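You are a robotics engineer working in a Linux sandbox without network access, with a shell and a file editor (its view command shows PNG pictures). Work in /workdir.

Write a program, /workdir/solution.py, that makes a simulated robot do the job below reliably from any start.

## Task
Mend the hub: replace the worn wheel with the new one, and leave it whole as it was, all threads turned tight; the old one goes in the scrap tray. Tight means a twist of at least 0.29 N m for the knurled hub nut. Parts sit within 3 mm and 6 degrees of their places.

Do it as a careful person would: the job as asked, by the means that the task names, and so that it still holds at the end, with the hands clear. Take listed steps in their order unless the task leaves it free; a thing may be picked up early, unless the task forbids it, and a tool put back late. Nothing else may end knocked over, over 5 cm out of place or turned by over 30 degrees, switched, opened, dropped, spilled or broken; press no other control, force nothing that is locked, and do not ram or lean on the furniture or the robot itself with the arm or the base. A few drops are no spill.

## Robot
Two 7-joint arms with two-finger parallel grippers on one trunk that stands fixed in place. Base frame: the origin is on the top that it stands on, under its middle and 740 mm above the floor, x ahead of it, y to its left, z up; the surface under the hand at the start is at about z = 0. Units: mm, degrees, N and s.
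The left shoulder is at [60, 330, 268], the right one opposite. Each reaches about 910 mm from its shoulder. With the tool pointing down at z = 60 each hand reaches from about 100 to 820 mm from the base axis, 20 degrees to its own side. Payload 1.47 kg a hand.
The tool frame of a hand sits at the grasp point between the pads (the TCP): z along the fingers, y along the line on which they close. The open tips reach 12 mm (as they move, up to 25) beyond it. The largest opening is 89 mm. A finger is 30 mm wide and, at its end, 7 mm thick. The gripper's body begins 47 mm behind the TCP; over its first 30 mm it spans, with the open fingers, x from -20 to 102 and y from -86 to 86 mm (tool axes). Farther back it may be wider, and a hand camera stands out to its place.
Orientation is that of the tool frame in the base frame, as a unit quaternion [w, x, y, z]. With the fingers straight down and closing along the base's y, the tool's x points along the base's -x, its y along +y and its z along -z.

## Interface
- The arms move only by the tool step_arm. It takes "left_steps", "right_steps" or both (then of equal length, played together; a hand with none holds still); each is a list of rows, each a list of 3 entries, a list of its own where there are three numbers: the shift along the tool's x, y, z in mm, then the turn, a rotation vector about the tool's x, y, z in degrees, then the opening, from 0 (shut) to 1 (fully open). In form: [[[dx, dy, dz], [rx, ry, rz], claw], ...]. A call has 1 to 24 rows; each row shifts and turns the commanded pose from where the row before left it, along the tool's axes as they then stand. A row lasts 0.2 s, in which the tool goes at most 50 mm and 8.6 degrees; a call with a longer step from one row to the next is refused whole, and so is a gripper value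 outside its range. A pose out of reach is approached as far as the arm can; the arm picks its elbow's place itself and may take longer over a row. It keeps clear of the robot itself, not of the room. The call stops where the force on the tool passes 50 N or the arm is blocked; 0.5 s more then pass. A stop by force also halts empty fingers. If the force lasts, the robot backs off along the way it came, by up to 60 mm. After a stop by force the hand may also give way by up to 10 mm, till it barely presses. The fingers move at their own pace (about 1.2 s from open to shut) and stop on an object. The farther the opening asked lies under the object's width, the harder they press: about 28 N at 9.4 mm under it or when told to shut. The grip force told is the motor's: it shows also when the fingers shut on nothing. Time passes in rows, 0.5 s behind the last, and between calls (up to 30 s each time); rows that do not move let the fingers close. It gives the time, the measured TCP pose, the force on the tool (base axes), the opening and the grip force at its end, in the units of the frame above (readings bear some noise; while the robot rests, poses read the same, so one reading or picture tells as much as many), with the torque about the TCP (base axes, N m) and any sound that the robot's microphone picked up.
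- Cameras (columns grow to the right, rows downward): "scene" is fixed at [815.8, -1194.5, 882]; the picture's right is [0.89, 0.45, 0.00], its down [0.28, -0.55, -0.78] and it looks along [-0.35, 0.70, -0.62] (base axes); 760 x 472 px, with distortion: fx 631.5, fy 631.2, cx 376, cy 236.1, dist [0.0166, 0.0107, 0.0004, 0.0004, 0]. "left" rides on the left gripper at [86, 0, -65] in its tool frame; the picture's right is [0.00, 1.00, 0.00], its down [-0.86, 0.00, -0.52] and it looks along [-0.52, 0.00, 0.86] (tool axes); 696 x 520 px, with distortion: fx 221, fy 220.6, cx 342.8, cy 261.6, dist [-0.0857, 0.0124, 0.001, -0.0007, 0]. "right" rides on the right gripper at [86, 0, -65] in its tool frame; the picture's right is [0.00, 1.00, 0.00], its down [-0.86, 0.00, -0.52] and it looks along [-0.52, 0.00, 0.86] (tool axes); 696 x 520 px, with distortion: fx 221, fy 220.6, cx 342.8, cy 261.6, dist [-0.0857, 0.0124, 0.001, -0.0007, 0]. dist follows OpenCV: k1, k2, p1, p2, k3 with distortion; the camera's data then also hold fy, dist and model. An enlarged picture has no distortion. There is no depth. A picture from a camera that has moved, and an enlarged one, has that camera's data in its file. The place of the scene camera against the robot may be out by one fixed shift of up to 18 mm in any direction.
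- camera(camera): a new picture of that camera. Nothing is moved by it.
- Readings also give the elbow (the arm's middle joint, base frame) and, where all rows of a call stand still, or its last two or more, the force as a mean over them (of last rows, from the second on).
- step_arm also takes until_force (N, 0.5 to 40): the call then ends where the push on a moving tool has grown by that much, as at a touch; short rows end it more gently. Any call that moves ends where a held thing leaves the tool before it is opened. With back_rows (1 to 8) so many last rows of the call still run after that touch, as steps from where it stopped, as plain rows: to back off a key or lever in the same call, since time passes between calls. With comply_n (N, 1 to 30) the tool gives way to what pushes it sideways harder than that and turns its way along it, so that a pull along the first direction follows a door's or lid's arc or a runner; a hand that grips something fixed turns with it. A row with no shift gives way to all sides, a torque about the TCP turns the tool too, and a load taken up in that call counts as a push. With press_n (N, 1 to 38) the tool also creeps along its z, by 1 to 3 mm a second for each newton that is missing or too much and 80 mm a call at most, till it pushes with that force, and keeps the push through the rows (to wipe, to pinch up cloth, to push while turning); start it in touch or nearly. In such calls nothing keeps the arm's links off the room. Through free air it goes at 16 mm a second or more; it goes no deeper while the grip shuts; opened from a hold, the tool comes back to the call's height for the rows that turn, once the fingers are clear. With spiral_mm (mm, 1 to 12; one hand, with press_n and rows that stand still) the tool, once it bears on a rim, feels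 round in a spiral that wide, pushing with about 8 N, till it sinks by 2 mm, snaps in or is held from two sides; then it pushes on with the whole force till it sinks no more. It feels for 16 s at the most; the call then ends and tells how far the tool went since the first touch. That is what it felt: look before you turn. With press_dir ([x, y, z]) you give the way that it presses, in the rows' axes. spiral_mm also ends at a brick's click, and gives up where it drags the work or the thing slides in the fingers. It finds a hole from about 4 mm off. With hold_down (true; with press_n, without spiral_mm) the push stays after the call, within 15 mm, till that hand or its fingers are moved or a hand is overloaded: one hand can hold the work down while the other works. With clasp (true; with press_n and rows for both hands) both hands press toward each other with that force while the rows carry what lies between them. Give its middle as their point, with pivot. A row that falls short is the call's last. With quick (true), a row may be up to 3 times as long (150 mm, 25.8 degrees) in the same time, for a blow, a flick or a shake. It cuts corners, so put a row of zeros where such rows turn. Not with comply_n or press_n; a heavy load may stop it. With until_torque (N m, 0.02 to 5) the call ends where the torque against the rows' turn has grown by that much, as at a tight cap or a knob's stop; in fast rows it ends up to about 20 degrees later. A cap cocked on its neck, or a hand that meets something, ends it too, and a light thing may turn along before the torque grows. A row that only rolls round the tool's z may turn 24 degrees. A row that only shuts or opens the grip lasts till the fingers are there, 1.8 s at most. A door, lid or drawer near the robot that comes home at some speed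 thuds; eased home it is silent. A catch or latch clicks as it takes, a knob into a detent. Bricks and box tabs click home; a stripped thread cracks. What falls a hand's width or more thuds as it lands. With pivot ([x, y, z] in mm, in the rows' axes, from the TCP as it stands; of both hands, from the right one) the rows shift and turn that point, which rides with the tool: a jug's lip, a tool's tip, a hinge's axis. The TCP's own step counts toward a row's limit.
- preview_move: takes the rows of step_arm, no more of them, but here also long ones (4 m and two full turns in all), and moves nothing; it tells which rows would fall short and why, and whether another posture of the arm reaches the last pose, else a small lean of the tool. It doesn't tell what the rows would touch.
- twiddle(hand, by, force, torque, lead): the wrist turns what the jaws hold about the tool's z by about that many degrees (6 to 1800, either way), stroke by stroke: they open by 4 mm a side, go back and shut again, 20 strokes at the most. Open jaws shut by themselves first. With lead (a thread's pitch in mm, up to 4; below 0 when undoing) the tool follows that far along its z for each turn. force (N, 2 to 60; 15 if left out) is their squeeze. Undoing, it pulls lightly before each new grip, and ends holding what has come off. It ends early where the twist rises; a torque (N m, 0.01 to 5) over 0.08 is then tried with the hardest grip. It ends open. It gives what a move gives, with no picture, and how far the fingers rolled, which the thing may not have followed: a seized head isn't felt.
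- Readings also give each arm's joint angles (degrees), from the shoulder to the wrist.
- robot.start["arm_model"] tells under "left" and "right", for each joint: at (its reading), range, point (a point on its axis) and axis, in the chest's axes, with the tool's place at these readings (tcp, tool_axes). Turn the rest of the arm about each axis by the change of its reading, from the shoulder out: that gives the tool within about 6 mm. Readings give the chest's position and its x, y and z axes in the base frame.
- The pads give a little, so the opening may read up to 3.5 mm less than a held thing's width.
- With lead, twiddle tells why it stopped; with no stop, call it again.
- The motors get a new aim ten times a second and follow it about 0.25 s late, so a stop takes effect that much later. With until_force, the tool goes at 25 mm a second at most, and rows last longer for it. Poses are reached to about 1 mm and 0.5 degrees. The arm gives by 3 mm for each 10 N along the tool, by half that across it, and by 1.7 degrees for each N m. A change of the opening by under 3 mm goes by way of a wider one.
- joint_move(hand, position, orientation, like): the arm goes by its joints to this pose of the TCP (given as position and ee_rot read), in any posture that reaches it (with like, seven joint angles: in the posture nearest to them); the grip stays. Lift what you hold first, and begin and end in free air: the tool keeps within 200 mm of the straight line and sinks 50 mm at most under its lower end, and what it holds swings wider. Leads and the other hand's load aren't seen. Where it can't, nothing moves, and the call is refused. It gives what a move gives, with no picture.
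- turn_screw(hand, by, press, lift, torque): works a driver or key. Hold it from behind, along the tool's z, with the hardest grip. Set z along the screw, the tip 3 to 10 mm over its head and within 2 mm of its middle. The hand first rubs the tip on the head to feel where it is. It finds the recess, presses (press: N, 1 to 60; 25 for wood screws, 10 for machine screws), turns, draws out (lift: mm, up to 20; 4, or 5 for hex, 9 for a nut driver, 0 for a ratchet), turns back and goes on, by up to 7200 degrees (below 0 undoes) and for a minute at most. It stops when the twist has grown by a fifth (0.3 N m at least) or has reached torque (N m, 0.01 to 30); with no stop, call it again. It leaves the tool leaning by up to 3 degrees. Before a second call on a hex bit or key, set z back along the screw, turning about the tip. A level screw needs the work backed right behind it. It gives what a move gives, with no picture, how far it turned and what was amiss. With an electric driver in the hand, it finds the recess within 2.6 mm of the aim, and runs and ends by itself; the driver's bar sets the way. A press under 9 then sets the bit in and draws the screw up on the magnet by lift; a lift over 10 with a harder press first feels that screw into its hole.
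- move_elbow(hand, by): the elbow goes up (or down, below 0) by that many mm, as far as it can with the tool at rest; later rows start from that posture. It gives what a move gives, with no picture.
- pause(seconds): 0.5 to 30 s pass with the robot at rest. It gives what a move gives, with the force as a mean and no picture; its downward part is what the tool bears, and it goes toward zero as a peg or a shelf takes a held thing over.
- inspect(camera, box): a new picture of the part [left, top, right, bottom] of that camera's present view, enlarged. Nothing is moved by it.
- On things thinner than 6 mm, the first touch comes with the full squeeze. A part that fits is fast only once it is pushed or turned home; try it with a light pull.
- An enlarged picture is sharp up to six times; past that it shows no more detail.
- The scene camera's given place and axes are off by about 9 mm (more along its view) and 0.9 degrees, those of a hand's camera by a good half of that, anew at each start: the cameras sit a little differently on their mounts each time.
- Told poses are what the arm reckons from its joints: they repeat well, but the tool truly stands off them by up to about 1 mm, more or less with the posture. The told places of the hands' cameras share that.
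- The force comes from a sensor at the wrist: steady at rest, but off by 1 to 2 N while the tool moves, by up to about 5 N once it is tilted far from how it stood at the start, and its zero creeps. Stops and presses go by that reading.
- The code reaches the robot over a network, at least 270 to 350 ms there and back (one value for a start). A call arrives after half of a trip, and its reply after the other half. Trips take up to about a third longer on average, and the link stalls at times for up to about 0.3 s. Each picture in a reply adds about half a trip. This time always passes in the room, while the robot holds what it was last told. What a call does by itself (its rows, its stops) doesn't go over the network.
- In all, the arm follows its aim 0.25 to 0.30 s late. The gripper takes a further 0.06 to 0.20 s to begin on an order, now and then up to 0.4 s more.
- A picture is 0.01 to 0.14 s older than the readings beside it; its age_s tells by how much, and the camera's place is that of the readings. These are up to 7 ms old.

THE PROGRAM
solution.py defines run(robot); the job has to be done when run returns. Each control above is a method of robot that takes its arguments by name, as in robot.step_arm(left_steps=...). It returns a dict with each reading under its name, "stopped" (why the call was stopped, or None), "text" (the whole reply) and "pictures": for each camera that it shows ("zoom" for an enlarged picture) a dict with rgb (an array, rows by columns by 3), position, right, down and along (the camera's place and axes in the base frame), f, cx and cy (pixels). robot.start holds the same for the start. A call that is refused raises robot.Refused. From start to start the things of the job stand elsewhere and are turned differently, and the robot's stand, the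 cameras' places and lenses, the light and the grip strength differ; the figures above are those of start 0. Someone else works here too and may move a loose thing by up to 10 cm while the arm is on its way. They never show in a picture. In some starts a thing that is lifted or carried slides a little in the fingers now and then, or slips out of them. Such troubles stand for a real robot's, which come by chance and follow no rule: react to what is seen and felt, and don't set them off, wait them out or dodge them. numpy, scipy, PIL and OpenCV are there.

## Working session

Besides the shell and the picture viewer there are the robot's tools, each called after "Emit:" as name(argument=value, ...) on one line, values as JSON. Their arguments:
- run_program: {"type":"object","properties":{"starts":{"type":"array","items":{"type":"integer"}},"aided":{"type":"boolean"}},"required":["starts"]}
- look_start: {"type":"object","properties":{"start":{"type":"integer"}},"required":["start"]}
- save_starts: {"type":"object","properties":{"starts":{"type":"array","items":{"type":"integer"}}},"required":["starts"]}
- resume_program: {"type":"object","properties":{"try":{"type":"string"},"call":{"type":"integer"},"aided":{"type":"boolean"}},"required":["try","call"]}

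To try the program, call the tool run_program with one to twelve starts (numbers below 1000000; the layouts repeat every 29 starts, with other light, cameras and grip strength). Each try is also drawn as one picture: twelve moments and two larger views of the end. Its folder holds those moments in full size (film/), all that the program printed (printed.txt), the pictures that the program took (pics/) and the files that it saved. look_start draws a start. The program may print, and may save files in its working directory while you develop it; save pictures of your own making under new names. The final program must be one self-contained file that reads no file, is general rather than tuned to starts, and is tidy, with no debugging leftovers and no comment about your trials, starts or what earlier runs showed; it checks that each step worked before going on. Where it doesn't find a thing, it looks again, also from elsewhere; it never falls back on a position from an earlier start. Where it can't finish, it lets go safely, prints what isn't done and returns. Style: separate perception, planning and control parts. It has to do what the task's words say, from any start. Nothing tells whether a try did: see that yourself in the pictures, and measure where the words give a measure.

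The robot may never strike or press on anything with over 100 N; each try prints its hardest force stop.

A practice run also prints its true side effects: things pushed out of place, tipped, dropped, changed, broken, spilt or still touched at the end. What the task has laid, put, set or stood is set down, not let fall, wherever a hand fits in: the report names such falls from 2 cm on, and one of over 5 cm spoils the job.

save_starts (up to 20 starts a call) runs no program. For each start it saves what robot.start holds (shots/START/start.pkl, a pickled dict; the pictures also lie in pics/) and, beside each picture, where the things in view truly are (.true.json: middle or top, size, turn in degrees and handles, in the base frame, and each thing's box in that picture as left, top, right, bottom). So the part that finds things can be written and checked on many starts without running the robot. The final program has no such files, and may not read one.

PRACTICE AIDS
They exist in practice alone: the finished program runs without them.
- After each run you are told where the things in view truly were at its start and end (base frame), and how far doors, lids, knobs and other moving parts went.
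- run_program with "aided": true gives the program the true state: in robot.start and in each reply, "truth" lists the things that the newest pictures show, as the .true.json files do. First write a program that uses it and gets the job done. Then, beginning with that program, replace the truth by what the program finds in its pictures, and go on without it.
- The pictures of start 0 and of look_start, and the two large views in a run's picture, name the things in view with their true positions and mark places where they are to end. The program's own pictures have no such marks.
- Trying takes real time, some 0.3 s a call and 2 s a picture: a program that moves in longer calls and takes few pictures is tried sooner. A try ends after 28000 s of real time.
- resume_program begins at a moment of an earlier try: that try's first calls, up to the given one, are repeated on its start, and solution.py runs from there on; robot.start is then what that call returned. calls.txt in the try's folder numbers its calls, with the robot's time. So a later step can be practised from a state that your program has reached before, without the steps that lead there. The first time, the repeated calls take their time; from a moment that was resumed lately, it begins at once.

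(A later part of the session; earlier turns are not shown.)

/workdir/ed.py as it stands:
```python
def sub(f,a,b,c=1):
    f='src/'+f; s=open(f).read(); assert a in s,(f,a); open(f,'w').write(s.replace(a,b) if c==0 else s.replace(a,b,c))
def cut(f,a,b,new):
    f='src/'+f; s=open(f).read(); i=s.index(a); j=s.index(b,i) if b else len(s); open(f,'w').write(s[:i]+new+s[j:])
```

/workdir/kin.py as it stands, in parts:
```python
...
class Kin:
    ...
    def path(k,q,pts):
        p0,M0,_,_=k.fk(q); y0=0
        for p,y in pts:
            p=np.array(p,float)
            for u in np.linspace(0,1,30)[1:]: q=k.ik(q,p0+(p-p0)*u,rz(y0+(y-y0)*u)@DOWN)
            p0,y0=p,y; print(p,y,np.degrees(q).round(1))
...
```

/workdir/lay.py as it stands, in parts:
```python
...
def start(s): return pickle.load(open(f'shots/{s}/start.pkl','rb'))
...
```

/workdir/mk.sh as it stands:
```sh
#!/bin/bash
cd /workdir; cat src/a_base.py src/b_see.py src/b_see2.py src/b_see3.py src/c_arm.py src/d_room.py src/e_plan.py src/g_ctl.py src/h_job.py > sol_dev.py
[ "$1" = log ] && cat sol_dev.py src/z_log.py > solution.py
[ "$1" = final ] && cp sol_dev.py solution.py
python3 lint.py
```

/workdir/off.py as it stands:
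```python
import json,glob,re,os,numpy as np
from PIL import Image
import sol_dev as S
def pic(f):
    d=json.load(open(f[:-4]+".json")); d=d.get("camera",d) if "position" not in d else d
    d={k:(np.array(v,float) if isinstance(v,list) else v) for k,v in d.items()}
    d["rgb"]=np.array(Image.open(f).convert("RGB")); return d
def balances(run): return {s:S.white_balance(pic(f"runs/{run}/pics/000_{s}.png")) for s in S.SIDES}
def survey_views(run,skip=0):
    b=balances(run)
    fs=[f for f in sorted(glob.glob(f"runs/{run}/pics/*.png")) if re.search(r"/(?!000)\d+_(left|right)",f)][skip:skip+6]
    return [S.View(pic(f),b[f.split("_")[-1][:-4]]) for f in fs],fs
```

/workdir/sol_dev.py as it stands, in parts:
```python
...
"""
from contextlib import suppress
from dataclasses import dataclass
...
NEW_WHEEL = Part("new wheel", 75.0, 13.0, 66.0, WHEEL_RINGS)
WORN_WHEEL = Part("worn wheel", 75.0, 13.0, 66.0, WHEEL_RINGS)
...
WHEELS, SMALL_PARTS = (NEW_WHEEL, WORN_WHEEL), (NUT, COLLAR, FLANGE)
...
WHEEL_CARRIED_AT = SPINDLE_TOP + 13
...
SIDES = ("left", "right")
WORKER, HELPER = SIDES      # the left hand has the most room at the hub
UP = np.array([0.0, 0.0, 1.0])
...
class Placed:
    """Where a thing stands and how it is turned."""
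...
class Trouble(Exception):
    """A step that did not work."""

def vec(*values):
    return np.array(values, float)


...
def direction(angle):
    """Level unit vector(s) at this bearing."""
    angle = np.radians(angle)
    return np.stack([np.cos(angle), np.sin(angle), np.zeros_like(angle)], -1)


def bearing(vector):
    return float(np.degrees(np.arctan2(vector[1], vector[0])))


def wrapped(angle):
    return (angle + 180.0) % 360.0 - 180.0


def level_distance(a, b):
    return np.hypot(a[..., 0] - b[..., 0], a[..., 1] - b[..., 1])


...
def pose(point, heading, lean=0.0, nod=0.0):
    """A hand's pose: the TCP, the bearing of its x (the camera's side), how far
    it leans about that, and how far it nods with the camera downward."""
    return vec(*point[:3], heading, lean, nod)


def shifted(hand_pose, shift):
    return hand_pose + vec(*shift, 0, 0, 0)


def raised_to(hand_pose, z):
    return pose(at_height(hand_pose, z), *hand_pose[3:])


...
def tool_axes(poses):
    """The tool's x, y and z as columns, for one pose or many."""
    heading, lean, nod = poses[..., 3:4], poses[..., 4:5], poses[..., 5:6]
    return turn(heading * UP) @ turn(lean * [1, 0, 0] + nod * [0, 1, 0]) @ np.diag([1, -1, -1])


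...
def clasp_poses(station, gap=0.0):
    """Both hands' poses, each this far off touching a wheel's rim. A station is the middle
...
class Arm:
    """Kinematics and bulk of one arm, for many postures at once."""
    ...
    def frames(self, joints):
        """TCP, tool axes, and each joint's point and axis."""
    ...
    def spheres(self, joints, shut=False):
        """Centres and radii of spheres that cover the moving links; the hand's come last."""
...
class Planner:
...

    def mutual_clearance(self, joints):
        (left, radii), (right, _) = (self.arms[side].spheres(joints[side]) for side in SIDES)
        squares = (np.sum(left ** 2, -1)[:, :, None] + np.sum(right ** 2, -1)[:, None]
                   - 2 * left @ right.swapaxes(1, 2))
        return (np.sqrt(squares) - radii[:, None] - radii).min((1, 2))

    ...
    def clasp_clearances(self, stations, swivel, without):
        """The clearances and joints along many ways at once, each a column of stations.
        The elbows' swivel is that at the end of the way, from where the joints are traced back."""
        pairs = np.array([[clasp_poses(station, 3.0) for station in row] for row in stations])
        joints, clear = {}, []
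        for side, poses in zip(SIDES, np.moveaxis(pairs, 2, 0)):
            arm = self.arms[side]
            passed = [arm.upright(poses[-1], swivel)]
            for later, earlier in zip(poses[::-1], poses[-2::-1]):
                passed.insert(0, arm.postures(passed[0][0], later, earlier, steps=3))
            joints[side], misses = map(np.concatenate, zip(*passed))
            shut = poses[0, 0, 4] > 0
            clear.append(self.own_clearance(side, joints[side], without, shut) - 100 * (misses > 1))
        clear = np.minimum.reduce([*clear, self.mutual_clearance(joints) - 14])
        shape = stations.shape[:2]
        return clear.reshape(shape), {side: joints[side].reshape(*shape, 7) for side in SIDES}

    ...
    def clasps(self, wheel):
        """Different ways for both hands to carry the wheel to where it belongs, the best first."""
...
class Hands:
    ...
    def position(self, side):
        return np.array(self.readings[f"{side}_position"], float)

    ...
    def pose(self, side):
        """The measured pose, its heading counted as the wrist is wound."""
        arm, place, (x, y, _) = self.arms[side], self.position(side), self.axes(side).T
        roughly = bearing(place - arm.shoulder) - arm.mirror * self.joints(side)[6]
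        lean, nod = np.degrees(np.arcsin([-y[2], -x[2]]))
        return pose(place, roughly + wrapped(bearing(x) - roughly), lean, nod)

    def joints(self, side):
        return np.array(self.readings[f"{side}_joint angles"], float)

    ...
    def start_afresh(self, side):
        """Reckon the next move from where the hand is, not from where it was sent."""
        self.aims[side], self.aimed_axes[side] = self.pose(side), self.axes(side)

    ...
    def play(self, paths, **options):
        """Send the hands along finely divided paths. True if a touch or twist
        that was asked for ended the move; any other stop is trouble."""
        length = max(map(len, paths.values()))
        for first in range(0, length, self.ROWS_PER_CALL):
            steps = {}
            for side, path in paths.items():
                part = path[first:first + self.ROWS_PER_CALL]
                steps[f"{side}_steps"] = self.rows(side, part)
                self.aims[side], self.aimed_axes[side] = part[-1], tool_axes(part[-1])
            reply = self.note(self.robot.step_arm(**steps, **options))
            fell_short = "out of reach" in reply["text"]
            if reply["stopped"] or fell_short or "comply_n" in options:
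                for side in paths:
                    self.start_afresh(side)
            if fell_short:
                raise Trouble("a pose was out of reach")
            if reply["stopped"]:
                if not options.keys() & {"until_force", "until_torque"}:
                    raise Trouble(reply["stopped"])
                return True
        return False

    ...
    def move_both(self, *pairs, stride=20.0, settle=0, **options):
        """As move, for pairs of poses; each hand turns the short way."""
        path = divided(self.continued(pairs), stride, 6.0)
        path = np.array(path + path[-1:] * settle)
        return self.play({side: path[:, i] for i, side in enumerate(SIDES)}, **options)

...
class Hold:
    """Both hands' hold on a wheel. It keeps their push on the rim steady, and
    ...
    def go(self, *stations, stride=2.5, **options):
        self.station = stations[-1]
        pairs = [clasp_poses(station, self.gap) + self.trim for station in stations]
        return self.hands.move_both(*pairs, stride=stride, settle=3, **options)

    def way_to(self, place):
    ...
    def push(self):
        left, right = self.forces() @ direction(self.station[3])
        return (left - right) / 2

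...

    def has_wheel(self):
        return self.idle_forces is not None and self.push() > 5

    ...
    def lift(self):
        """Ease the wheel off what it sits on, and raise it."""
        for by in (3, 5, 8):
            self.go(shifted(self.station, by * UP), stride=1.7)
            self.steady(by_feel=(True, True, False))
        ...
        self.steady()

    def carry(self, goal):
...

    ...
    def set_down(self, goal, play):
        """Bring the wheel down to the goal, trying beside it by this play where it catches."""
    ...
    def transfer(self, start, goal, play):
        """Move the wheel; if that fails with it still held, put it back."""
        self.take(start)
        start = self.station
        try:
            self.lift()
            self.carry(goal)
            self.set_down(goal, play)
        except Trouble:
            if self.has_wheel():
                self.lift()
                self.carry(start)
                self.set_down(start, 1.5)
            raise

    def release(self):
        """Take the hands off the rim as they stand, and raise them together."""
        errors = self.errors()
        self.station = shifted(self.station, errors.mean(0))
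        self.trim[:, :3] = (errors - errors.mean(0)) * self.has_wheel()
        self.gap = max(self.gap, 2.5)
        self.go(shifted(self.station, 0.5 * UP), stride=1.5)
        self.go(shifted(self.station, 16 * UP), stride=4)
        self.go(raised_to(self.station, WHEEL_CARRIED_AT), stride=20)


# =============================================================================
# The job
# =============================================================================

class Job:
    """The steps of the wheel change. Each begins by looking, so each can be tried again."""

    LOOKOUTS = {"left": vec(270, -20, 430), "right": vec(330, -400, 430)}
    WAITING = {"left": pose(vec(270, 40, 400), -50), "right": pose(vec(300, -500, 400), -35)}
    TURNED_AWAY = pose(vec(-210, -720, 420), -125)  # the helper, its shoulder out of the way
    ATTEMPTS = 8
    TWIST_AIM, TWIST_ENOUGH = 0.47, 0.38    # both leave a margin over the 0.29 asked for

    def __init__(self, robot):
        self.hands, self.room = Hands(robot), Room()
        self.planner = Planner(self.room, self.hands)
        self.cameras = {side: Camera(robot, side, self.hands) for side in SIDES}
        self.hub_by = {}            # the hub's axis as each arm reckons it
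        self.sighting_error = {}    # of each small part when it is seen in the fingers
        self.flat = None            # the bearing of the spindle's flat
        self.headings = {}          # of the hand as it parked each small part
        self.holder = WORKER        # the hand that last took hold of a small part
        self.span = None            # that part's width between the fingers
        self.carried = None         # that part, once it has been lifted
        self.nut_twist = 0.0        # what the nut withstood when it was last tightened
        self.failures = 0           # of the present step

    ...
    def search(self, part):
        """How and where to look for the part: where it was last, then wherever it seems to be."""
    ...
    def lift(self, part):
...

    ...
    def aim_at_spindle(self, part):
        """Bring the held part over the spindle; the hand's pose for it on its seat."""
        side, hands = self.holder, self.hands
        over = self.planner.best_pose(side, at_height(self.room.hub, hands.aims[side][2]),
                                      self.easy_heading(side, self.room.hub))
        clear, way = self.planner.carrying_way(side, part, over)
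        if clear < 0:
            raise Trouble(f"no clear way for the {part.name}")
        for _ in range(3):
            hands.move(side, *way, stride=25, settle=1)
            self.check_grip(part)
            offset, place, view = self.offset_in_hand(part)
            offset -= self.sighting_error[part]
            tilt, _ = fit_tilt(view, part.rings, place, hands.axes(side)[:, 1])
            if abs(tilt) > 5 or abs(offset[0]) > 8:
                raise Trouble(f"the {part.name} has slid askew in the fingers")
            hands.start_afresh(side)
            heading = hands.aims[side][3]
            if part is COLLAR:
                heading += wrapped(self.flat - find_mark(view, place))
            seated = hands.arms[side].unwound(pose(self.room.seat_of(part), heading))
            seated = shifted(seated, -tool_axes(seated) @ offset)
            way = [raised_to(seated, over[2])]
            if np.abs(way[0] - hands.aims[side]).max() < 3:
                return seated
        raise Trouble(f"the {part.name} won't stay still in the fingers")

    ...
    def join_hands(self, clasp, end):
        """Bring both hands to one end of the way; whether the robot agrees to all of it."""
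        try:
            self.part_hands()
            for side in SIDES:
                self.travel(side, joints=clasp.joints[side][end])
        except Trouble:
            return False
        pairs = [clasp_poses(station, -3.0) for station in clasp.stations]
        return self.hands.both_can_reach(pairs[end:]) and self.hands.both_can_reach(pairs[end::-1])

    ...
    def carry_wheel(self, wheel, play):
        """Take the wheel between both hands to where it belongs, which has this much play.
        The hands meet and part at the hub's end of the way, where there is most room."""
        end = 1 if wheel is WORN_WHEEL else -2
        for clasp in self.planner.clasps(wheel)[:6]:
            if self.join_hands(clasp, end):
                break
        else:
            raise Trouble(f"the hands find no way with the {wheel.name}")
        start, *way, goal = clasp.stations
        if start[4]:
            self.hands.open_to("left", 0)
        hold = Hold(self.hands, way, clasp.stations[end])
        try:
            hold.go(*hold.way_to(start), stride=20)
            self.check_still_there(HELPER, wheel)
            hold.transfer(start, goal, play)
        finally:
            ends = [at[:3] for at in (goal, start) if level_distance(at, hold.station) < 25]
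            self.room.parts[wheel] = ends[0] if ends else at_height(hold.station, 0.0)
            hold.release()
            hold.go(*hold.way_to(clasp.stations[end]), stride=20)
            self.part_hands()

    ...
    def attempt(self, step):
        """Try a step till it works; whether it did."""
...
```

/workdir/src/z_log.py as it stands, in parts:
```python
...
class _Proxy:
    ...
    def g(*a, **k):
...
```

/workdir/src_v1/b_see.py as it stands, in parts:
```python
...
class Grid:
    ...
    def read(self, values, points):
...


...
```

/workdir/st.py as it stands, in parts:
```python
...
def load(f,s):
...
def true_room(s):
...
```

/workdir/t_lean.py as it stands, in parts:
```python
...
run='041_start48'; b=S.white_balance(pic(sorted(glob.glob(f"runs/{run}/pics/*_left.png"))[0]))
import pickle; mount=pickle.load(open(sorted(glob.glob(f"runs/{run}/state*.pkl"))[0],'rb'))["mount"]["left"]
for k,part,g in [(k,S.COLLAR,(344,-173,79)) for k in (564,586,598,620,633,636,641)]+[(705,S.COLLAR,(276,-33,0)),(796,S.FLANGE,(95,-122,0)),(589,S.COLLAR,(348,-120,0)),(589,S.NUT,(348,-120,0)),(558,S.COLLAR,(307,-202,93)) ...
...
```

View /workdir/my/m.png

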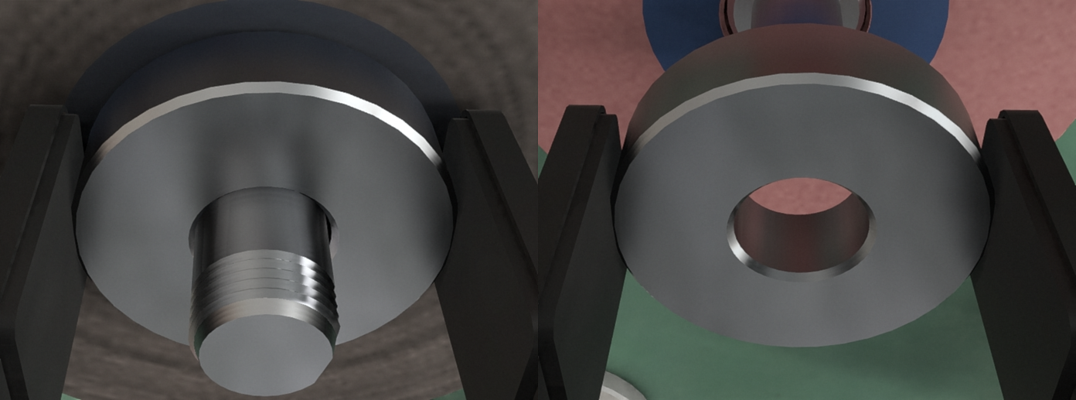

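```bash
cd /workdir && python3 - <<'E'
from off import *
import pickle
np.set_printoptions(precision=1,suppress=True,linewidth=200)
E=[]
for d in sorted(glob.glob("runs/026_*")+glob.glob("runs/04[34]_*")):
    fs=sorted(glob.glob(d+"/state*.pkl"),key=lambda f:int(re.findall(r"state(\d+)",f)[0]))
    e=pickle.load(open(fs[-1],'rb'))["err"]
    if len(e)==3: E.append([e[p.name] for p in S.SMALL_PARTS]); 
E=np.array(E); print(len(E)); print("mean",E.mean(0).ravel(),"sd",E.std(0).ravel()); D=E-np.median(E,1,keepdims=True); print("dev sd",D.std(0).ravel(),"max",abs(D).max(0).ravel()); print(E[:,:,0].T)
st=pickle.load(open(glob.glob("shots/*/start.pkl")[0],'rb')); A={s:S.Arm(s,st) for s in S.SIDES}
for d in sorted(glob.glob("runs/04[34]_*")):
    J=np.loadtxt(d+"/joints.txt"); (l,r),(m,_)=A["left"].spheres(J[:,1:8]),A["right"].spheres(J[:,8:])
    G=np.linalg.norm(l[:,:,None]-m[:,None],axis=-1)-r[:,None]-r; g=G.min((1,2)); k=g.argmin()
    print(d[5:],int(J[k,0]),g[k].round(),np.array(np.unravel_index(G[k].argmin(),G[k].shape)),end="; ")
    if d.endswith("61"):
        k=list(J[:,0]).index(185); o=np.argsort(G[k].ravel())[:5]; print("\n  185:",[(int(i//len(r)),int(i%len(r)),round(G[k].ravel()[i])) for i in o])
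E
grep -l "meet the other" runs/*/log.txt; grep -h "meet the other" runs/0[2-4]*/log.txt | grep -v prev | cut -c1-140 | head
```

```text
25
mean [-0.2  0.   0.2 -0.4  0.1 -0.2 -0.3  0.  -0.2] sd [1.1 0.4 0.6 0.4 0.5 0.3 0.7 0.5 0.4]
dev sd [1.  0.2 0.7 0.2 0.2 0.1 0.7 0.2 0.4] max [1.7 0.4 1.6 0.9 0.5 0.4 3.3 0.5 1.8]
[[ 0.8  0.3 -2.1  0.3  0.6  0.4 -1.4  0.4 -1.6 -0.3  1.1  1.   0.4  0.7  0.6 -2.1 -1.4  1.1  0.6  0.3 -1.  -1.4 -1.9 -1.4  0.2]
 [-0.1 -0.  -0.4 -0.5 -0.1 -0.8 -0.6 -0.4 -0.2 -1.3 -0.   0.1 -0.3  0.1 -1.  -0.6 -0.4 -0.2 -0.2 -0.9 -0.7 -0.2 -0.4  0.4 -1. ]
 [ 0.1  0.1 -0.3 -0.2 -0.2 -0.4 -0.2 -0.3 -0.1 -0.6 -0.   0.4 -0.3  0.2 -0.  -0.6  0.1 -3.5 -0.6 -0.6 -0.2  0.2 -0.2  0.3 -0.8]]
043_start45 186 19.0 [21 21]; 043_start48 186 20.0 [21 21]; 043_start55 22 16.0 [26 19]; 043_start56 22 15.0 [26 19]; 043_start57 188 20.0 [21 21]; 043_start58 176 18.0 [21 21]; 044_start55 22 17.0 [26 19]; 044_start59 107 8.0 [24  0]; 044_start60 22 20.0 [26 19]; 044_start61 186 17.0 [17 16]; 
  185: [(17, 16, 17), (21, 21, 20), (18, 16, 29), (20, 21, 34), (21, 20, 34)]
044_start62 197 19.0 [21 21]; 044_start63 227 5.0 [24 17]; 044_start64 191 20.0 [21 21]; 044_start65 76 15.0 [29  0]; runs/018_start7/log.txt
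runs/044_start61/log.txt
186 376.6 step l[206.1 -135.1 120.9] h159.8 F[-13.9 6.2 -3.7] T0.09 w89.3 r[344.9 -184.2 116.6] h-20.0 F[13.3 -6.6 -1.2] T0.14 w89.3  left h
```

```bash
cd /workdir && python3 - <<'E'
from off import *
import pickle
np.set_printoptions(precision=1,suppress=True,linewidth=200)
st=pickle.load(open(glob.glob("shots/*/start.pkl")[0],'rb')); A={s:S.Arm(s,st) for s in S.SIDES}
J=np.loadtxt("runs/044_start61/joints.txt")
for n in (162,175,183,185,186,187):
    j=J[J[:,0]==n]; o=[]
    for s,q in zip(S.SIDES,(j[:,1:8],j[:,8:])):
        tcp,tool,pts,ax=A[s].frames(q); c,r=A[s].spheres(q); o+=[tcp[0],np.degrees(tool[0,:2,2]),c[0,15].round(),c[0,16].round(),c[0,17].round()]
    print(n,*o)
# least clearance among the arms' (not hands') spheres while clasping, in all runs
out=[]
for d in sorted(glob.glob("runs/02[3-6]_*")+glob.glob("runs/04[34]_*")):
    if not os.path.exists(d+"/joints.txt"): continue
    J=np.loadtxt(d+"/joints.txt"); (l,r),(m,_)=A["left"].spheres(J[:,1:8]),A["right"].spheres(J[:,8:])
    near=np.linalg.norm(A["left"].frames(J[:,1:8])[0]-A["right"].frames(J[:,8:])[0],axis=1)<165
    if not near.any(): continue
    G=(np.linalg.norm(l[:,:,None]-m[:,None],axis=-1)-r[:,None]-r)[near][:,:19,:19]; g=G.min((1,2)); k=g.argmin()
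    out.append((int(g[k]),d[5:],*map(int,np.unravel_index(G[k].argmin(),G[k].shape))))
print(sorted(out)[:10])
# nut bias, learnt against free
for d in sorted(glob.glob("runs/04[34]_*")):
    fs=sorted(glob.glob(d+"/state*.pkl"),key=lambda f:int(re.findall(r"state(\d+)",f)[0])); e=pickle.load(open(fs[-1],'rb'))["err"]["hub nut"]
    t=open(d+"/log.txt").read().split("== put_on hub nut")
    if len(t)!=2: continue
    L=t[1].split("\n"); ix=[i for i,l in enumerate(L) if "fit_rings" in l and "fit_rings" not in L[i-1]]
    v=lambda l:np.array(re.search(r"\[(.*?)\]",l)[1].split(),float); h=lambda l:S.direction(float(re.search(r" h(-?[\d.]+)",l)[1]))
    g=L[ix[1]+3]; print(f"({e[0]:.1f} {(v(L[ix[2]])-v(L[ix[2]-1]))@h(L[ix[2]-1])-(v(L[ix[0]+2])-v(g))@h(g):.1f})",end=" ")
E
```

```text
162 [ 204.7 -132.8  138.8] [0.2 0.1] [244. -41. 386.] [181. -60. 386.] [ 204. -133.  379.] [ 349.5 -186.3  138.4] [ 0.  -0.2] [ 311. -278.  386.] [ 282. -220.  385.] [ 349. -185.  378.]
175 [ 87.2 115.6  68.5] [-0.6  0.3] [137. 202. 315.] [ 74. 189. 316.] [ 90. 114. 308.] [231.1  84.9  70.3] [0.6 0.3] [270.  -7. 317.] [208.  11. 316.] [229.  84. 310.]
183 [ 205.9 -135.   138.6] [-0.9  0.7] [248. -45. 386.] [186. -66. 387.] [ 210. -138.  378.] [ 344.4 -184.2  139. ] [0.8 0.2] [ 304. -278.  385.] [ 274. -220.  385.] [ 341. -185.  379.]
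185 [ 206.7 -134.9  121.4] [-1.   0.7] [249. -46. 369.] [187. -66. 369.] [ 211. -138.  361.] [ 345.2 -184.1  121.2] [0.6 0.3] [ 305. -278.  367.] [ 275. -220.  367.] [ 342. -185.  361.]
186 [ 206.4 -135.1  121. ] [-1.1  0.8] [249. -46. 368.] [188. -66. 369.] [ 211. -138.  361.] [ 344.9 -184.   116.6] [0.5 0.3] [ 305. -278.  363.] [ 275. -220.  363.] [ 343. -185.  356.]
187 [ 206.5 -135.6  109.3] [-0.6  0.9] [248. -47. 357.] [186. -67. 357.] [ 209. -139.  349.] [ 344.8 -183.9  109. ] [1.  0.4] [ 314. -282.  355.] [ 278. -228.  354.] [ 341. -185.  349.]
[(16, '044_start61', 17, 16), (17, '026_start32', 17, 16), (18, '023_start3', 17, 16), (19, '023_start4', 17, 16), (19, '024_start21', 17, 16), (19, '026_start36', 17, 16), (19, '044_start62', 17, 16), (20, '026_start33', 17, 16), (21, '026_start41', 15, 17), (23, '025_start28', 16, 17)]Traceback (most recent call last):
  File "<stdin>", line 28, in <module>
  File "<stdin>", line 27, in <lambda>
ValueError: could not convert string to float: '269.8,'
```

```bash
cd /workdir && cat t_plan.py; python3 - <<'E'
from off import *
import pickle
for d in sorted(glob.glob("runs/04[34]_*")):
    fs=sorted(glob.glob(d+"/state*.pkl"),key=lambda f:int(re.findall(r"state(\d+)",f)[0])); e=pickle.load(open(fs[-1],'rb'))["err"]["hub nut"]
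    t=open(d+"/log.txt").read().split("== put_on hub nut")
    if len(t)!=2: continue
    L=[l for l in t[1].split("\n") if "find_part" not in l]; ix=[i for i,l in enumerate(L) if "fit_rings" in l and "fit_rings" not in L[i-1]]
    v=lambda l:np.array(re.search(r"\[(.*?)\]",l)[1].split(),float); h=lambda l:S.direction(float(re.search(r" h(-?[\d.]+)",l)[1]))
    g=L[ix[1]+3]; print(f"({e[0]:.1f} {(v(L[ix[2]])-v(L[ix[2]-1]))@h(L[ix[2]-1])-(v(L[ix[0]+2])-v(g))@h(g):.1f})",end=" ")
E
```

```text
from st import *
import time,sys
np.set_printoptions(precision=0)
for s in (map(int,sys.argv[1:]) if sys.argv[1:] else range(29)):
    hands,room,pl=true_room(s); t=time.time(); print(s,end=' ')
    put(hands,pl,'right',Job.WAITING['right'])
    for p in SMALL_PARTS:
        put(hands,pl,'left',pl.best_pose('left',at_height(room.hub,151),bearing(room.hub-hands.arms['left'].shoulder)))
        try: w=pl.parking_way('left',p); print(w[1][:2],'%.0f'%pl.path_clearance('left',w,(p,)),end=' '); room.parts[p]=at_height(w[1],0)
        except Trouble as e: print(e); del room.parts[p]
    if "P" in __import__("os").environ: print(); continue
    c=pl.clasps(WORN_WHEEL)
    print('worn',c and ('%.0f'%c[0].merit,c[0].stations[-1,4].item(),c[0].stations[[0,-1],3].tolist()),end=' ')
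    del room.parts[WORN_WHEEL]
    c=pl.clasps(NEW_WHEEL)
    print('new',c and ('%.0f'%c[0].merit,c[0].stations[-1,4].item(),c[0].stations[[0,-1],3].tolist()),'%.1fs'%(time.time()-t),flush=True)
(1.0 1.4) (0.4 0.6) (0.7 -1.3) (0.6 0.8) (-2.1 1.1) (-1.4 -1.8) (1.1 -1.4) (0.6 -0.4) (0.3 -1.5) (-1.4 -1.4) (-1.9 1.4) (0.2 -0.5) 
```

```bash
cd /workdir && cp sol_dev.py my/before.py && python3 - <<'E'
from ed import *
# sighting error: median of the three
sub('h_job.py','offset -= self.sighting_error[part]','offset -= np.median(list(self.sighting_error.values()), axis=0)')
# aims after a row fell short
sub('g_ctl.py','''            steps = {}
            for side, path in paths.items():
                part = path[first:first + self.ROWS_PER_CALL]
''','''            steps = {}
            strains = {side: self.aims[side] - self.pose(side) for side in paths}
            for side, path in paths.items():
                part = path[first:first + self.ROWS_PER_CALL]
''')
sub('g_ctl.py','''            fell_short = "out of reach" in reply["text"]
            if reply["stopped"] or fell_short or "comply_n" in options:
                for side in paths:
                    self.start_afresh(side)
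            if fell_short:
                raise Trouble("a pose was out of reach")
''','''            if reply["stopped"] or "comply_n" in options:
                for side in paths:
                    self.start_afresh(side)
            if "out of reach" in reply["text"]:
                for side in paths:
                    self.aims[side] = self.pose(side) + strains[side]
                    self.aimed_axes[side] = tool_axes(self.aims[side])
                raise Trouble("a pose was out of reach")
''')
cut('g_ctl.py','''        except Trouble:
            if self.has_wheel():''',None,'''        except Trouble:
            if self.has_wheel():
                self.put_back(start)
            raise

    def put_back(self, start):
        """Return the wheel to where it lay or, failing that, lower it on to what is below."""
        try:
            self.find_station()
            self.lift()
            self.carry(start)
            self.set_down(start, 1.5)
        except Trouble:
            self.find_station()
            self.go(raised_to(self.station, 0.0), stride=4, until_force=6)

    def find_station(self):
        """Take the station from where the hands are, as after a move that was cut short."""
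        left, right = map(self.hands.pose, SIDES)
        angle = self.station[3] + wrapped(bearing(left - right) - self.station[3])
        self.station = pose(self.station, angle, left[4] if self.station[4] else 0.0)
        self.station = shifted(self.station, self.errors().mean(0))

    def release(self):
        """Take the hands off the rim as they stand, and raise them together."""
        errors = self.errors()
        self.station = shifted(self.station, errors.mean(0))
        self.trim[:, :3] = (errors - errors.mean(0)) * self.has_wheel()
        for self.gap in max(self.gap, 2.5) + np.arange(0, 16, 4):
            self.go(shifted(self.station, 0.5 * UP), stride=1.5)
            if not self.has_wheel(least_push=3.0):
                break
        self.go(shifted(self.station, 16 * UP), stride=4)
        self.go(raised_to(self.station, WHEEL_CARRIED_AT), stride=20)
''')
sub('g_ctl.py','''    def has_wheel(self):
        return self.idle_forces is not None and self.push() > 5''','''    def has_wheel(self, least_push=5.0):
        return self.idle_forces is not None and self.push() > least_push''')
sub('e_plan.py','''    def mutual_clearance(self, joints):
        (left, radii), (right, _) = (self.arms[side].spheres(joints[side]) for side in SIDES)
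''','''    def mutual_clearance(self, joints, links_margin=0.0):
        (left, radii), (right, _) = (self.arms[side].spheres(joints[side]) for side in SIDES)
        radii[:-len(Arm.PALM + 2 * Arm.OPEN_FINGER)] += links_margin
''')
sub('e_plan.py','self.mutual_clearance(joints) - 14])','self.mutual_clearance(joints, links_margin=7.5) - 14])')
sub('h_job.py','pairs = [clasp_poses(station, -3.0) for','pairs = [clasp_poses(station, -Hold.GIVE * Hold.PUSH) for')
sub('h_job.py','''        for clasp in self.planner.clasps(wheel)[:6]:
''','''        clasps, tried = self.planner.clasps(wheel)[:6], self.transfers[wheel]
        for clasp in clasps[tried:] + clasps[:tried]:
''')
sub('h_job.py','''            hold.transfer(start, goal, play)
''','''            self.transfers[wheel] += 1
            hold.transfer(start, goal, play)
''')
sub('h_job.py','''        self.holder = WORKER  ''','''        self.transfers = Counter()  # how often each wheel has been taken up
        self.holder = WORKER  ''')
sub('a_base.py','from contextlib','from collections import Counter\nfrom contextlib')
E
./mk.sh; python3 lint.py x; cat st.py | head -30
cat > t_plan2.py <<'E'
from st import *
import time,sys
from multiprocessing import Pool
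def one(s):
    o=f"{s}"
    for m in (0,1):
        hands,room,pl=true_room(s)
        if not m: f=pl.mutual_clearance; pl.mutual_clearance=lambda j,links_margin=0,f=f: f(j)
        for p in SMALL_PARTS: del room.parts[p]
        for w in (WORN_WHEEL,NEW_WHEEL):
            c=pl.clasps(w); o+=" "+("-" if not c else "%.0f/L%d/%d>%d"%(c[0].merit,c[0].stations[-1,4],*c[0].stations[[0,-1],3]))
            room.parts.pop(WORN_WHEEL,None)
        o+=" |"
    return o
for r in Pool(2).map(one,range(29)): print(r)
E
time python3 t_plan2.py
```

```text
from sol_dev import *
from lay import *
import pickle,types
np.set_printoptions(precision=1,suppress=True,linewidth=200)
PARTS={p.name:p for p in (*WHEELS,*SMALL_PARTS)}
def load(f,s):
    d=pickle.load(open(f,'rb')); hands=Hands(types.SimpleNamespace(start=start(s))); room=Room()
    for k,v in d['room'].items(): setattr(room,k,Placed(*v) if k in('tray','leaflet') and v is not None else v)
    room.parts={PARTS[k]:v for k,v in d['parts'].items()}
    return d,hands,room,Planner(room,hands)
def put(hands,pl,side,p):
    j=hands.arms[side].upright(p[None])[0][0]
    hands.readings.update({f'{side}_joint angles':j,f'{side}_position':p[:3],f'{side}_ee_rot':Rotation.from_matrix(tool_axes(p)).as_quat(scalar_first=True)}); hands.start_afresh(side)
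def true_room(s):
    st=start(s);th=layout(s);hands=Hands(types.SimpleNamespace(start=st));room=Room();pl=Planner(room,hands)
    hub=room.hub=at_height(th['worn wheel']['centre'],0); n=direction(th['worn wheel']['yaw']+90.); room.wall=(n,n@hub+455)
    lf=th['leaflet']; room.leaflet=Placed(at_height(lf['centre'],0)-96.5*direction(lf['yaw']+90.),lf['yaw']+90.)
    room.tray=Placed(at_height(th['scrap']['top'],0),th['scrap']['yaw'])
    room.rest=at_height(th['new wheel']['centre'],0)
    room.parts={p:room.seat_of(p) for p in (WORN_WHEEL,*SMALL_PARTS)}; room.parts[NEW_WHEEL]=at_height(room.rest,56)
    P=WORK_AREA.points(0.); a,b,_=room.tray.local(P)
    room.bench=1.*((room.gaps(P)>3)&((abs(a)>110)|(abs(b)>105))&(level_distance(P,vec(60,330))>65)&(level_distance(P,vec(60,-330))>65)&(P@n>n@hub-330))
    return hands,room,plmultiprocessing.pool.RemoteTraceback: 
"""
Traceback (most recent call last):
  File "/workdir/t_plan2.py", line 11, in one
    c=pl.clasps(w); o+=" "+("-" if not c else "%.0f/L%d/%d>%d"%(c[0].merit,c[0].stations[-1,4],*c[0].stations[[0,-1],3]))
  File "/workdir/sol_dev.py", line 1044, in clasps
    found += self.clasps_with(wheel, bow, swivel, lean, cost)
  File "/workdir/sol_dev.py", line 1024, in clasps_with
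    table, joints = self.clasp_clearances(stations, swivel, without)
                    ~~~~~~~~~~~~~~~~~~~~~^^^^^^^^^^^^^^^^^^^^^^^^^^^
  File "/workdir/sol_dev.py", line 988, in clasp_clearances
    clear = np.minimum.reduce([*clear, self.mutual_clearance(joints, links_margin=7.5) - 14])
                                       ~~~~~~~~~~~~~~~~~~~~~^^^^^^^^^^^^^^^^^^^^^^^^^^
  File "/workdir/t_plan2.py", line 8, in <lambda>
    if not m: f=pl.mutual_clearance; pl.mutual_clearance=lambda j,links_margin=0,f=f: f(j)
                                                                                      ~^^^
  File "/workdir/sol_dev.py", line 843, in mutual_clearance
    radii[:-len(Arm.PALM + 2 * Arm.OPEN_FINGER)] += links_margin
numpy._core._exceptions._UFuncOutputCastingError: Cannot cast ufunc 'add' output from dtype('float64') to dtype('int64') with casting rule 'same_kind'
"""

The above exception was the direct cause of the following exception:

Traceback (most recent call last):
  File "/workdir/t_plan2.py", line 15, in <module>
    for r in Pool(2).map(one,range(29)): print(r)
             ~~~~~~~~~~~^^^^^^^^^^^^^^^
numpy._core._exceptions._UFuncOutputCastingError: Cannot cast ufunc 'add' output from dtype('float64') to dtype('int64') with casting rule 'same_kind'

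real	0m1.333s
user	0m2.176s
sys	0m0.196s
```

```bash
cd /workdir && python3 - <<'E'
from ed import *
sub('e_plan.py','links_margin=0.0','links_margin=0')
sub('e_plan.py','links_margin=7.5','links_margin=7')
E
./mk.sh; time OMP_NUM_THREADS=1 python3 t_plan2.py 2>&1 | tail -29
```

```text
0 13/L29/116>116 16/L0/80>80 | 13/L29/116>116 16/L0/80>80 |
1 14/L22/131>131 16/L0/147>147 | 14/L22/131>131 16/L0/143>143 |
2 13/L15/92>76 12/L0/192>144 | 13/L15/92>68 11/L0/188>148 |
3 15/L15/92>92 15/L0/168>160 | 15/L15/92>92 13/L0/172>148 |
4 13/L29/132>132 13/L0/172>156 | 13/L29/132>132 10/L0/172>156 |
5 14/L22/117>117 16/L0/141>141 | 14/L22/117>117 16/L0/5>5 |
6 13/L22/100>100 12/L0/176>160 | 13/L22/100>100 7/L15/-28>-4 |
7 15/L15/104>104 13/L0/172>164 | 15/L15/104>104 13/L0/172>156 |
8 15/L15/145>145 16/L0/9>9 | 15/L15/125>125 16/L0/17>17 |
9 15/L15/131>131 16/L0/79>79 | 15/L15/131>131 16/L0/79>79 |
10 15/L15/117>117 16/L0/137>137 | 15/L15/117>117 16/L0/73>73 |
11 15/L15/115>115 16/L0/-5>-5 | 15/L15/115>115 15/L0/95>95 |
12 15/L15/105>105 8/L0/189>133 | 15/L15/101>101 4/L15/13>-27 |
13 11/L35/131>131 16/L0/135>135 | 11/L35/131>131 15/L0/135>135 |
14 15/L0/90>90 13/L0/10>10 | 15/L0/90>90 12/L0/10>10 |
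15 14/L22/116>116 16/L0/80>80 | 14/L22/116>116 16/L0/80>80 |
16 15/L15/139>139 16/L0/-1>-1 | 15/L15/107>107 15/L0/3>3 |
17 14/L15/120>120 16/L0/4>4 | 14/L15/120>120 16/L0/76>76 |
18 15/L15/122>122 14/L0/166>142 | 15/L15/122>122 14/L0/166>142 |
19 14/L15/116>116 15/L0/132>132 | 14/L15/116>116 15/L0/132>132 |
20 2/L41/141>141 15/L0/17>9 | 2/L41/141>141 15/L0/17>9 |
21 15/L15/119>119 13/L0/171>155 | 15/L15/119>119 12/L0/171>155 |
22 13/L22/100>124 16/L0/12>12 | 12/L22/92>124 16/L0/16>16 |
23 15/L15/112>112 15/L0/160>144 | 15/L15/112>112 15/L0/160>144 |
24 13/L0/82>58 13/L0/6>6 | 13/L0/82>58 13/L0/14>-2 |
25 15/L0/87>87 12/L0/3>3 | 15/L0/87>87 9/L0/7>7 |
26 14/L15/87>79 16/L0/23>23 | 14/L15/87>79 16/L0/31>31 |
27 11/L15/82>66 8/L0/-2>-2 | 10/L15/82>66 7/L15/186>178 |
28 14/L22/114>114 14/L0/-10>-10 | 14/L22/114>114 13/L0/6>6 |
real	0m40.610s
user	1m11.698s
sys	0m1.007s
```

```bash
cd /workdir && python3 - <<'E'
from ed import *
sub('e_plan.py','links_margin=7','links_margin=3')
E
./mk.sh; OMP_NUM_THREADS=1 python3 t_plan2.py 2>&1 | awk '$2!=$5 || $3!=$6'; cat x4.py | head -20; ls runs/044_start61/*.pkl
```

```text
3 15/L15/92>92 15/L0/168>160 | 15/L15/92>92 14/L0/176>152 |
4 13/L29/132>132 13/L0/172>156 | 13/L29/132>132 13/L0/172>148 |
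5 14/L22/117>117 16/L0/141>141 | 14/L22/117>117 16/L0/5>5 |
8 15/L15/145>145 16/L0/9>9 | 15/L15/125>125 16/L0/13>13 |
11 15/L15/115>115 16/L0/-5>-5 | 15/L15/115>115 15/L0/95>95 |
12 15/L15/105>105 8/L0/189>133 | 15/L15/105>105 5/L0/185>145 |
16 15/L15/139>139 16/L0/-1>-1 | 15/L15/107>107 16/L0/3>3 |
17 14/L15/120>120 16/L0/4>4 | 14/L15/120>120 16/L0/8>8 |
21 15/L15/119>119 13/L0/171>155 | 15/L15/119>119 13/L0/171>147 |
22 13/L22/100>124 16/L0/12>12 | 13/L22/100>124 16/L0/16>16 |
24 13/L0/82>58 13/L0/6>6 | 13/L0/82>58 13/L0/10>10 |
25 15/L0/87>87 12/L0/3>3 | 15/L0/87>87 12/L0/7>7 |
26 14/L15/87>79 16/L0/23>23 | 14/L15/87>79 16/L0/27>27 |
27 11/L15/82>66 8/L0/-2>-2 | 11/L15/82>66 7/L15/186>178 |
28 14/L22/114>114 14/L0/-10>-10 | 14/L22/114>114 13/L0/-10>-10 |

def run(robot):
    np.set_printoptions(precision=1, suppress=True, linewidth=220)
    h = Hands(robot); s = "left"
    for xy in ((127, -235), (137, -220), (147, -205)):
      for hd in (61, -29, -119):
        path = divided([h.aims[s], pose(vec(*xy, 172), hd), pose(vec(*xy, 37), hd)], 30, 20)
        r = robot.preview_move(left_steps=h.rows(s, path[:24]))
        print(xy, hd, len(path), r["text"][:260].replace("\n", " "))
runs/044_start61/state107.pkl
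runs/044_start61/state156.pkl
runs/044_start61/state213.pkl
runs/044_start61/state236.pkl
runs/044_start61/state259.pkl
runs/044_start61/state282.pkl
runs/044_start61/state305.pkl
runs/044_start61/state32.pkl
runs/044_start61/state328.pkl
runs/044_start61/state347.pkl
runs/044_start61/state372.pkl
runs/044_start61/state79.pkl
runs/044_start61/state93.pkl
```

```bash
cd /workdir && python3 - <<'E'
import pickle,base64,zlib
d=pickle.load(open('runs/044_start61/state156.pkl','rb')); d['room']['bench']=d['room']['bench'].astype('int8')
b=base64.b64encode(zlib.compress(pickle.dumps(d))).decode()
open('x5.py','w').write('''
def run(robot):
    import base64, zlib
    d = _pickle.loads(zlib.decompress(base64.b64decode("%s")))
    robot = _Proxy(robot)
    robot.start = dict(robot.start); robot.start["pictures"] = {s: robot.camera(camera=s)["pictures"][s] for s in SIDES}
    job = Job(robot); P = {p.name: p for p in (*WHEELS, *SMALL_PARTS)}
    for k, v in d["room"].items(): setattr(job.room, k, Placed(*v) if k in ("tray", "leaflet") else v)
    job.room.parts = {P[k]: v for k, v in d["parts"].items()}; job.flat = d["flat"]; job.hub_by = d["hub_by"]
    job.sighting_error = {P[k]: v for k, v in d["err"].items()}
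    for s in SIDES: job.cameras[s].mount = d["mount"][s]; job.cameras[s].balance = d["bal"][s]
    real, reach, mutual = job.planner.clasps, job.hands.both_can_reach, job.planner.mutual_clearance
    def clasps(w):
        if job.transfers[w]: job.planner.mutual_clearance = mutual; job.hands.both_can_reach = reach; return real(w)
        job.planner.mutual_clearance = lambda j, links_margin=0: mutual(j)
        job.hands.both_can_reach = lambda p: print("preview", reach(p)) or True
        c = real(w); c[0].stations[-2:, 3] += 2; return c
    job.planner.clasps = clasps
    print(job.attempt(job.fit_wheel))
'''%b)
E
cat sol_dev.py src/z_log.py x5.py > solution.py
```

```text
(no output)
```

Emit:
resume_program(try="044_start61", call=156)

```text
start 61: the program ran to its end; ended at 443 s after 65 calls; force stops 0; side effects: none; picture: runs/045_start61/film.png
truly, at the start (base frame, mm): new wheel middle [155.0, 100.0, 63.0], turned -86.0 degrees; outer flange middle [275.0, -160.0, 86.0], turned -90.0 degrees; keyed collar middle [275.0, -160.0, 98.0], turned -90.0 degrees; knurled hub nut middle [275.0, -160.0, 113.0], turned -90.0 degrees; worn wheel middle [275.0, -160.0, 73.0], turned -90.0 degrees; scrap top [355.0, -441.0, 4.0], turned -56.0 degrees; scrap tray middle [355.0, -441.0, 13.0], turned -56.0 degrees; leaflet middle [515.0, -42.0, 133.0], turned -89.0 degrees; duct tape middle [630.0, -610.0, 24.0], turned -90.0 degrees; wheel rest middle [155.0, 100.0, 33.0], turned -86.0 degrees
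truly, at the end (base frame, mm): new wheel middle [274.0, -160.0, 73.0], turned -91.0 degrees; outer flange middle [164.0, -93.0, 7.0], turned 135.0 degrees; keyed collar middle [268.0, 53.0, 5.0], turned -44.0 degrees; knurled hub nut middle [333.0, 12.0, 10.0], turned -18.0 degrees; worn wheel middle [361.0, -426.0, 11.0], turned -91.0 degrees; scrap top [356.0, -441.0, 4.0], turned -56.0 degrees; leaflet middle [515.0, -42.0, 133.0], turned -89.0 degrees; wheel rest middle [157.0, 100.0, 33.0], turned -86.0 degrees; scrap tray middle [356.0, -441.0, 13.0], turned -56.0 degrees
preview True
preview True
True
```

```bash
cd /workdir && grep -E "clasps|prev|!!|locate|reach" runs/045_start61/log.txt | sed -E 's/ h-?[0-9.]+//g; s/ T-?[0-9.]+//g; s/out of reach, approached as far as the arm can//' | cut -c1-230 | head -20
```

```text
  -> locate new wheel [156.1 100.2  56. ]
  -> clasps new wheel 15.1 [156.1 100.2  56.  168.    0.    0. ] [ 276.6 -159.7   66.   160.     0.     0. ]
9 prev  every row is in reach
10 prev  every row is in reach
  -> locate new wheel [ 275.8 -159.    66. ]
```

```bash
cd /workdir && python3 - <<'E'
from ed import *
sub('a_base.py','''def vec(''','''class OutOfReach(Trouble):
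    """A move in which an arm fell short."""


def vec(''')
sub('g_ctl.py','raise Trouble("a pose was out of reach")','raise OutOfReach("a pose was out of reach")')
sub('g_ctl.py','''        self.station = stations[-1]
        pairs = [clasp_poses(station, self.gap) + self.trim for station in stations]
        return self.hands.move_both(*pairs, stride=stride, settle=3, **options)
''','''        """Go through the stations. If an arm falls short, try the rest in small
        steps, in which the arms can make room for each other."""
        self.station = stations[-1]
        pairs = np.array([clasp_poses(station, self.gap) + self.trim for station in stations])
        try:
            return self.hands.move_both(*pairs, stride=stride, settle=3, **options)
        except OutOfReach:
            reached = np.argmin(level_distance(pairs[:, 0], self.hands.position("left")))
            return self.hands.move_both(*pairs[reached:], stride=1.7, settle=3, **options)
''')
E
./mk.sh; sed -i 's/stations\[-2:, 3\] += 2;/stations[-2:, 3] += 40;/' x5.py; cat sol_dev.py src/z_log.py x5.py > solution.py
```

```text
(no output)
```

Emit:
resume_program(try="044_start61", call=156)

```text
start 61: the program ran to its end; ended at 514 s after 73 calls; force stops 0; side effects: none; picture: runs/046_start61/film.png
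truly, at the start (base frame, mm): new wheel middle [155.0, 100.0, 63.0], turned -86.0 degrees; outer flange middle [275.0, -160.0, 86.0], turned -90.0 degrees; keyed collar middle [275.0, -160.0, 98.0], turned -90.0 degrees; knurled hub nut middle [275.0, -160.0, 113.0], turned -90.0 degrees; worn wheel middle [275.0, -160.0, 73.0], turned -90.0 degrees; scrap top [355.0, -441.0, 4.0], turned -56.0 degrees; scrap tray middle [355.0, -441.0, 13.0], turned -56.0 degrees; leaflet middle [515.0, -42.0, 133.0], turned -89.0 degrees; duct tape middle [630.0, -610.0, 24.0], turned -90.0 degrees; wheel rest middle [155.0, 100.0, 33.0], turned -86.0 degrees
truly, at the end (base frame, mm): new wheel middle [275.0, -160.0, 73.0], turned -99.0 degrees; outer flange middle [164.0, -93.0, 7.0], turned 135.0 degrees; keyed collar middle [268.0, 53.0, 5.0], turned -44.0 degrees; knurled hub nut middle [333.0, 12.0, 10.0], turned -18.0 degrees; worn wheel middle [361.0, -426.0, 11.0], turned -91.0 degrees; scrap top [356.0, -441.0, 4.0], turned -56.0 degrees; leaflet middle [515.0, -42.0, 133.0], turned -89.0 degrees; wheel rest middle [155.0, 100.0, 33.0], turned -86.0 degrees; scrap tray middle [356.0, -441.0, 13.0], turned -56.0 degrees
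preview True
preview True
True
```

```bash
cd /workdir && grep -E "clasps|prev|!!|locate|reach" runs/046_start61/log.txt | sed -E 's/ h-?[0-9.]+//g; s/ T-?[0-9.]+//g; s/out of reach, approached as far as the arm can//' | cut -c1-230 | head -20
```

```text
  -> locate new wheel [156.2 100.2  56. ]
  -> clasps new wheel 15.1 [156.2 100.2  56.  168.    0.    0. ] [ 276.6 -159.7   66.   160.     0.     0. ]
9 prev  every row is in reach
10 prev  every row is in reach
11 330.3 step l[204. -151.9 138.6] F[-0.1 -0.4 -0.4] w88.9 r[349.6 -163.6 139.1] F[-0.1 0. 0.1] w88.9  left hand : row 3 (row 3: the arm would meet the other arm; short by 4.0 mm and 3.0 degrees)
38 422.2 step l[194. -142.8 140.5] F[-19.6 0.8 -2.1] w89.3 r[340.8 -137.8 141.1] F[19.7 -0.7 -2.5] w88.9  left hand : row 9 (row 9: the arm would meet the other arm; short by 10.0 mm and 5.0 degrees)
  -> locate new wheel [ 276.4 -159.7   66. ]
```

```bash
cd /workdir && python3 - <<'E'
s=open('x5.py').read()
s=s[:s.index("    real, reach")]+'''    go = Hold.go; n = [0]
    def bad(self, *st, **k):
        if k.get("stride") == 12:
            n[0] += 1
            if n[0] == 4: go(self, st[0], **k); self.station = st[-1]; raise Trouble("fake")
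        return go(self, *st, **k)
    Hold.go = bad
    print(job.attempt(job.fit_wheel))
'''
open('x6.py','w').write(s)
E
cat sol_dev.py src/z_log.py x6.py > solution.py
```

```text
(no output)
```

Emit:
resume_program(try="044_start61", call=156)

```text
start 61: the program ran to its end; ended at 529 s after 100 calls; force stops 0; side effects: none; picture: runs/047_start61/film.png
truly, at the start (base frame, mm): new wheel middle [155.0, 100.0, 63.0], turned -86.0 degrees; outer flange middle [275.0, -160.0, 86.0], turned -90.0 degrees; keyed collar middle [275.0, -160.0, 98.0], turned -90.0 degrees; knurled hub nut middle [275.0, -160.0, 113.0], turned -90.0 degrees; worn wheel middle [275.0, -160.0, 73.0], turned -90.0 degrees; scrap top [355.0, -441.0, 4.0], turned -56.0 degrees; scrap tray middle [355.0, -441.0, 13.0], turned -56.0 degrees; leaflet middle [515.0, -42.0, 133.0], turned -89.0 degrees; duct tape middle [630.0, -610.0, 24.0], turned -90.0 degrees; wheel rest middle [155.0, 100.0, 33.0], turned -86.0 degrees
truly, at the end (base frame, mm): new wheel middle [276.0, -160.0, 73.0], turned -110.0 degrees; outer flange middle [164.0, -93.0, 7.0], turned 135.0 degrees; keyed collar middle [268.0, 53.0, 5.0], turned -44.0 degrees; knurled hub nut middle [333.0, 12.0, 10.0], turned -18.0 degrees; worn wheel middle [361.0, -426.0, 11.0], turned -91.0 degrees; scrap top [356.0, -441.0, 4.0], turned -56.0 degrees; wheel rest middle [160.0, 100.0, 33.0], turned -87.0 degrees; leaflet middle [515.0, -42.0, 133.0], turned -89.0 degrees; scrap tray middle [356.0, -441.0, 13.0], turned -56.0 degrees
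Trouble: fake.
True
```

```bash
cd /workdir && grep -E "clasps|!!|locate" runs/047_start61/log.txt | cut -c1-130 | head; grep -B9 "fake" runs/047_start61/log.txt | sed -E 's/ h-?[0-9.]+//g; s/ [Tw]-?[0-9.]+//g' | cut -c1-110
```

```text
  -> locate new wheel [155.7 100.2  56. ]
  -> clasps new wheel 14.2 [155.7 100.2  56.  176.    0.    0. ] [ 276.6 -159.7   66.   152.     0.     0. ]
  !! fit_wheel  fake
  -> locate new wheel [158.7 100.3  56. ]
  -> clasps new wheel 14.9 [158.7 100.3  56.    4.    0.    0. ] [ 276.6 -159.7   66.    -4.     0.     0. ]
  -> locate new wheel [ 276.8 -159.4   66. ]
47 411.1 step l[84.8 106. 70.8] F[-18.8 -0.2 -3.6] r[232.4 95.7 70.4] F[17.8 -0.4 -1.1] 
48 413.1 step l[84.6 105.5 68.2] F[-18.3 1.3 0.2] r[232.3 95.7 70. ] F[16.9 -2. 3.3] 
49 416.8 step l[80.9 106.4 67.6] F[0.2 -0.5 -0.2] r[236.4 96.5 70.5] F[0.2 -0.1 0. ] 
50 419.2 step l[80.7 107. 83.9] F[0.2 -0.4 -0.5] r[236. 96.2 86.3] F[-0.1 -0.1 0. ] 
51 421.2 step l[80.8 106.9 136.6] F[0. -0.2 -0.1] r[236.1 96.2 139.6] F[-0.1 -0.2 -0.1] 
52 426.9 step l[207.6 -123.6 136.4] F[0.1 -0.6 -0.2] r[345.3 -194.5 138.6] F[-0.1 -0. -0.1] 
53 427.9 step l[207.6 -123.5 136.4] F[0.2 -0.3 -0.3] r[345.2 -194.5 138.5] F[-0. 0.2 -0.2] 
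54 430.1 join r[299.2 -500.3 400.7] F[-0.2 0. 0.1] 
55 433.9 join l[270.2 39.8 400. ] F[-0.1 -0.7 -0.3] 
  !! fit_wheel  fake
```

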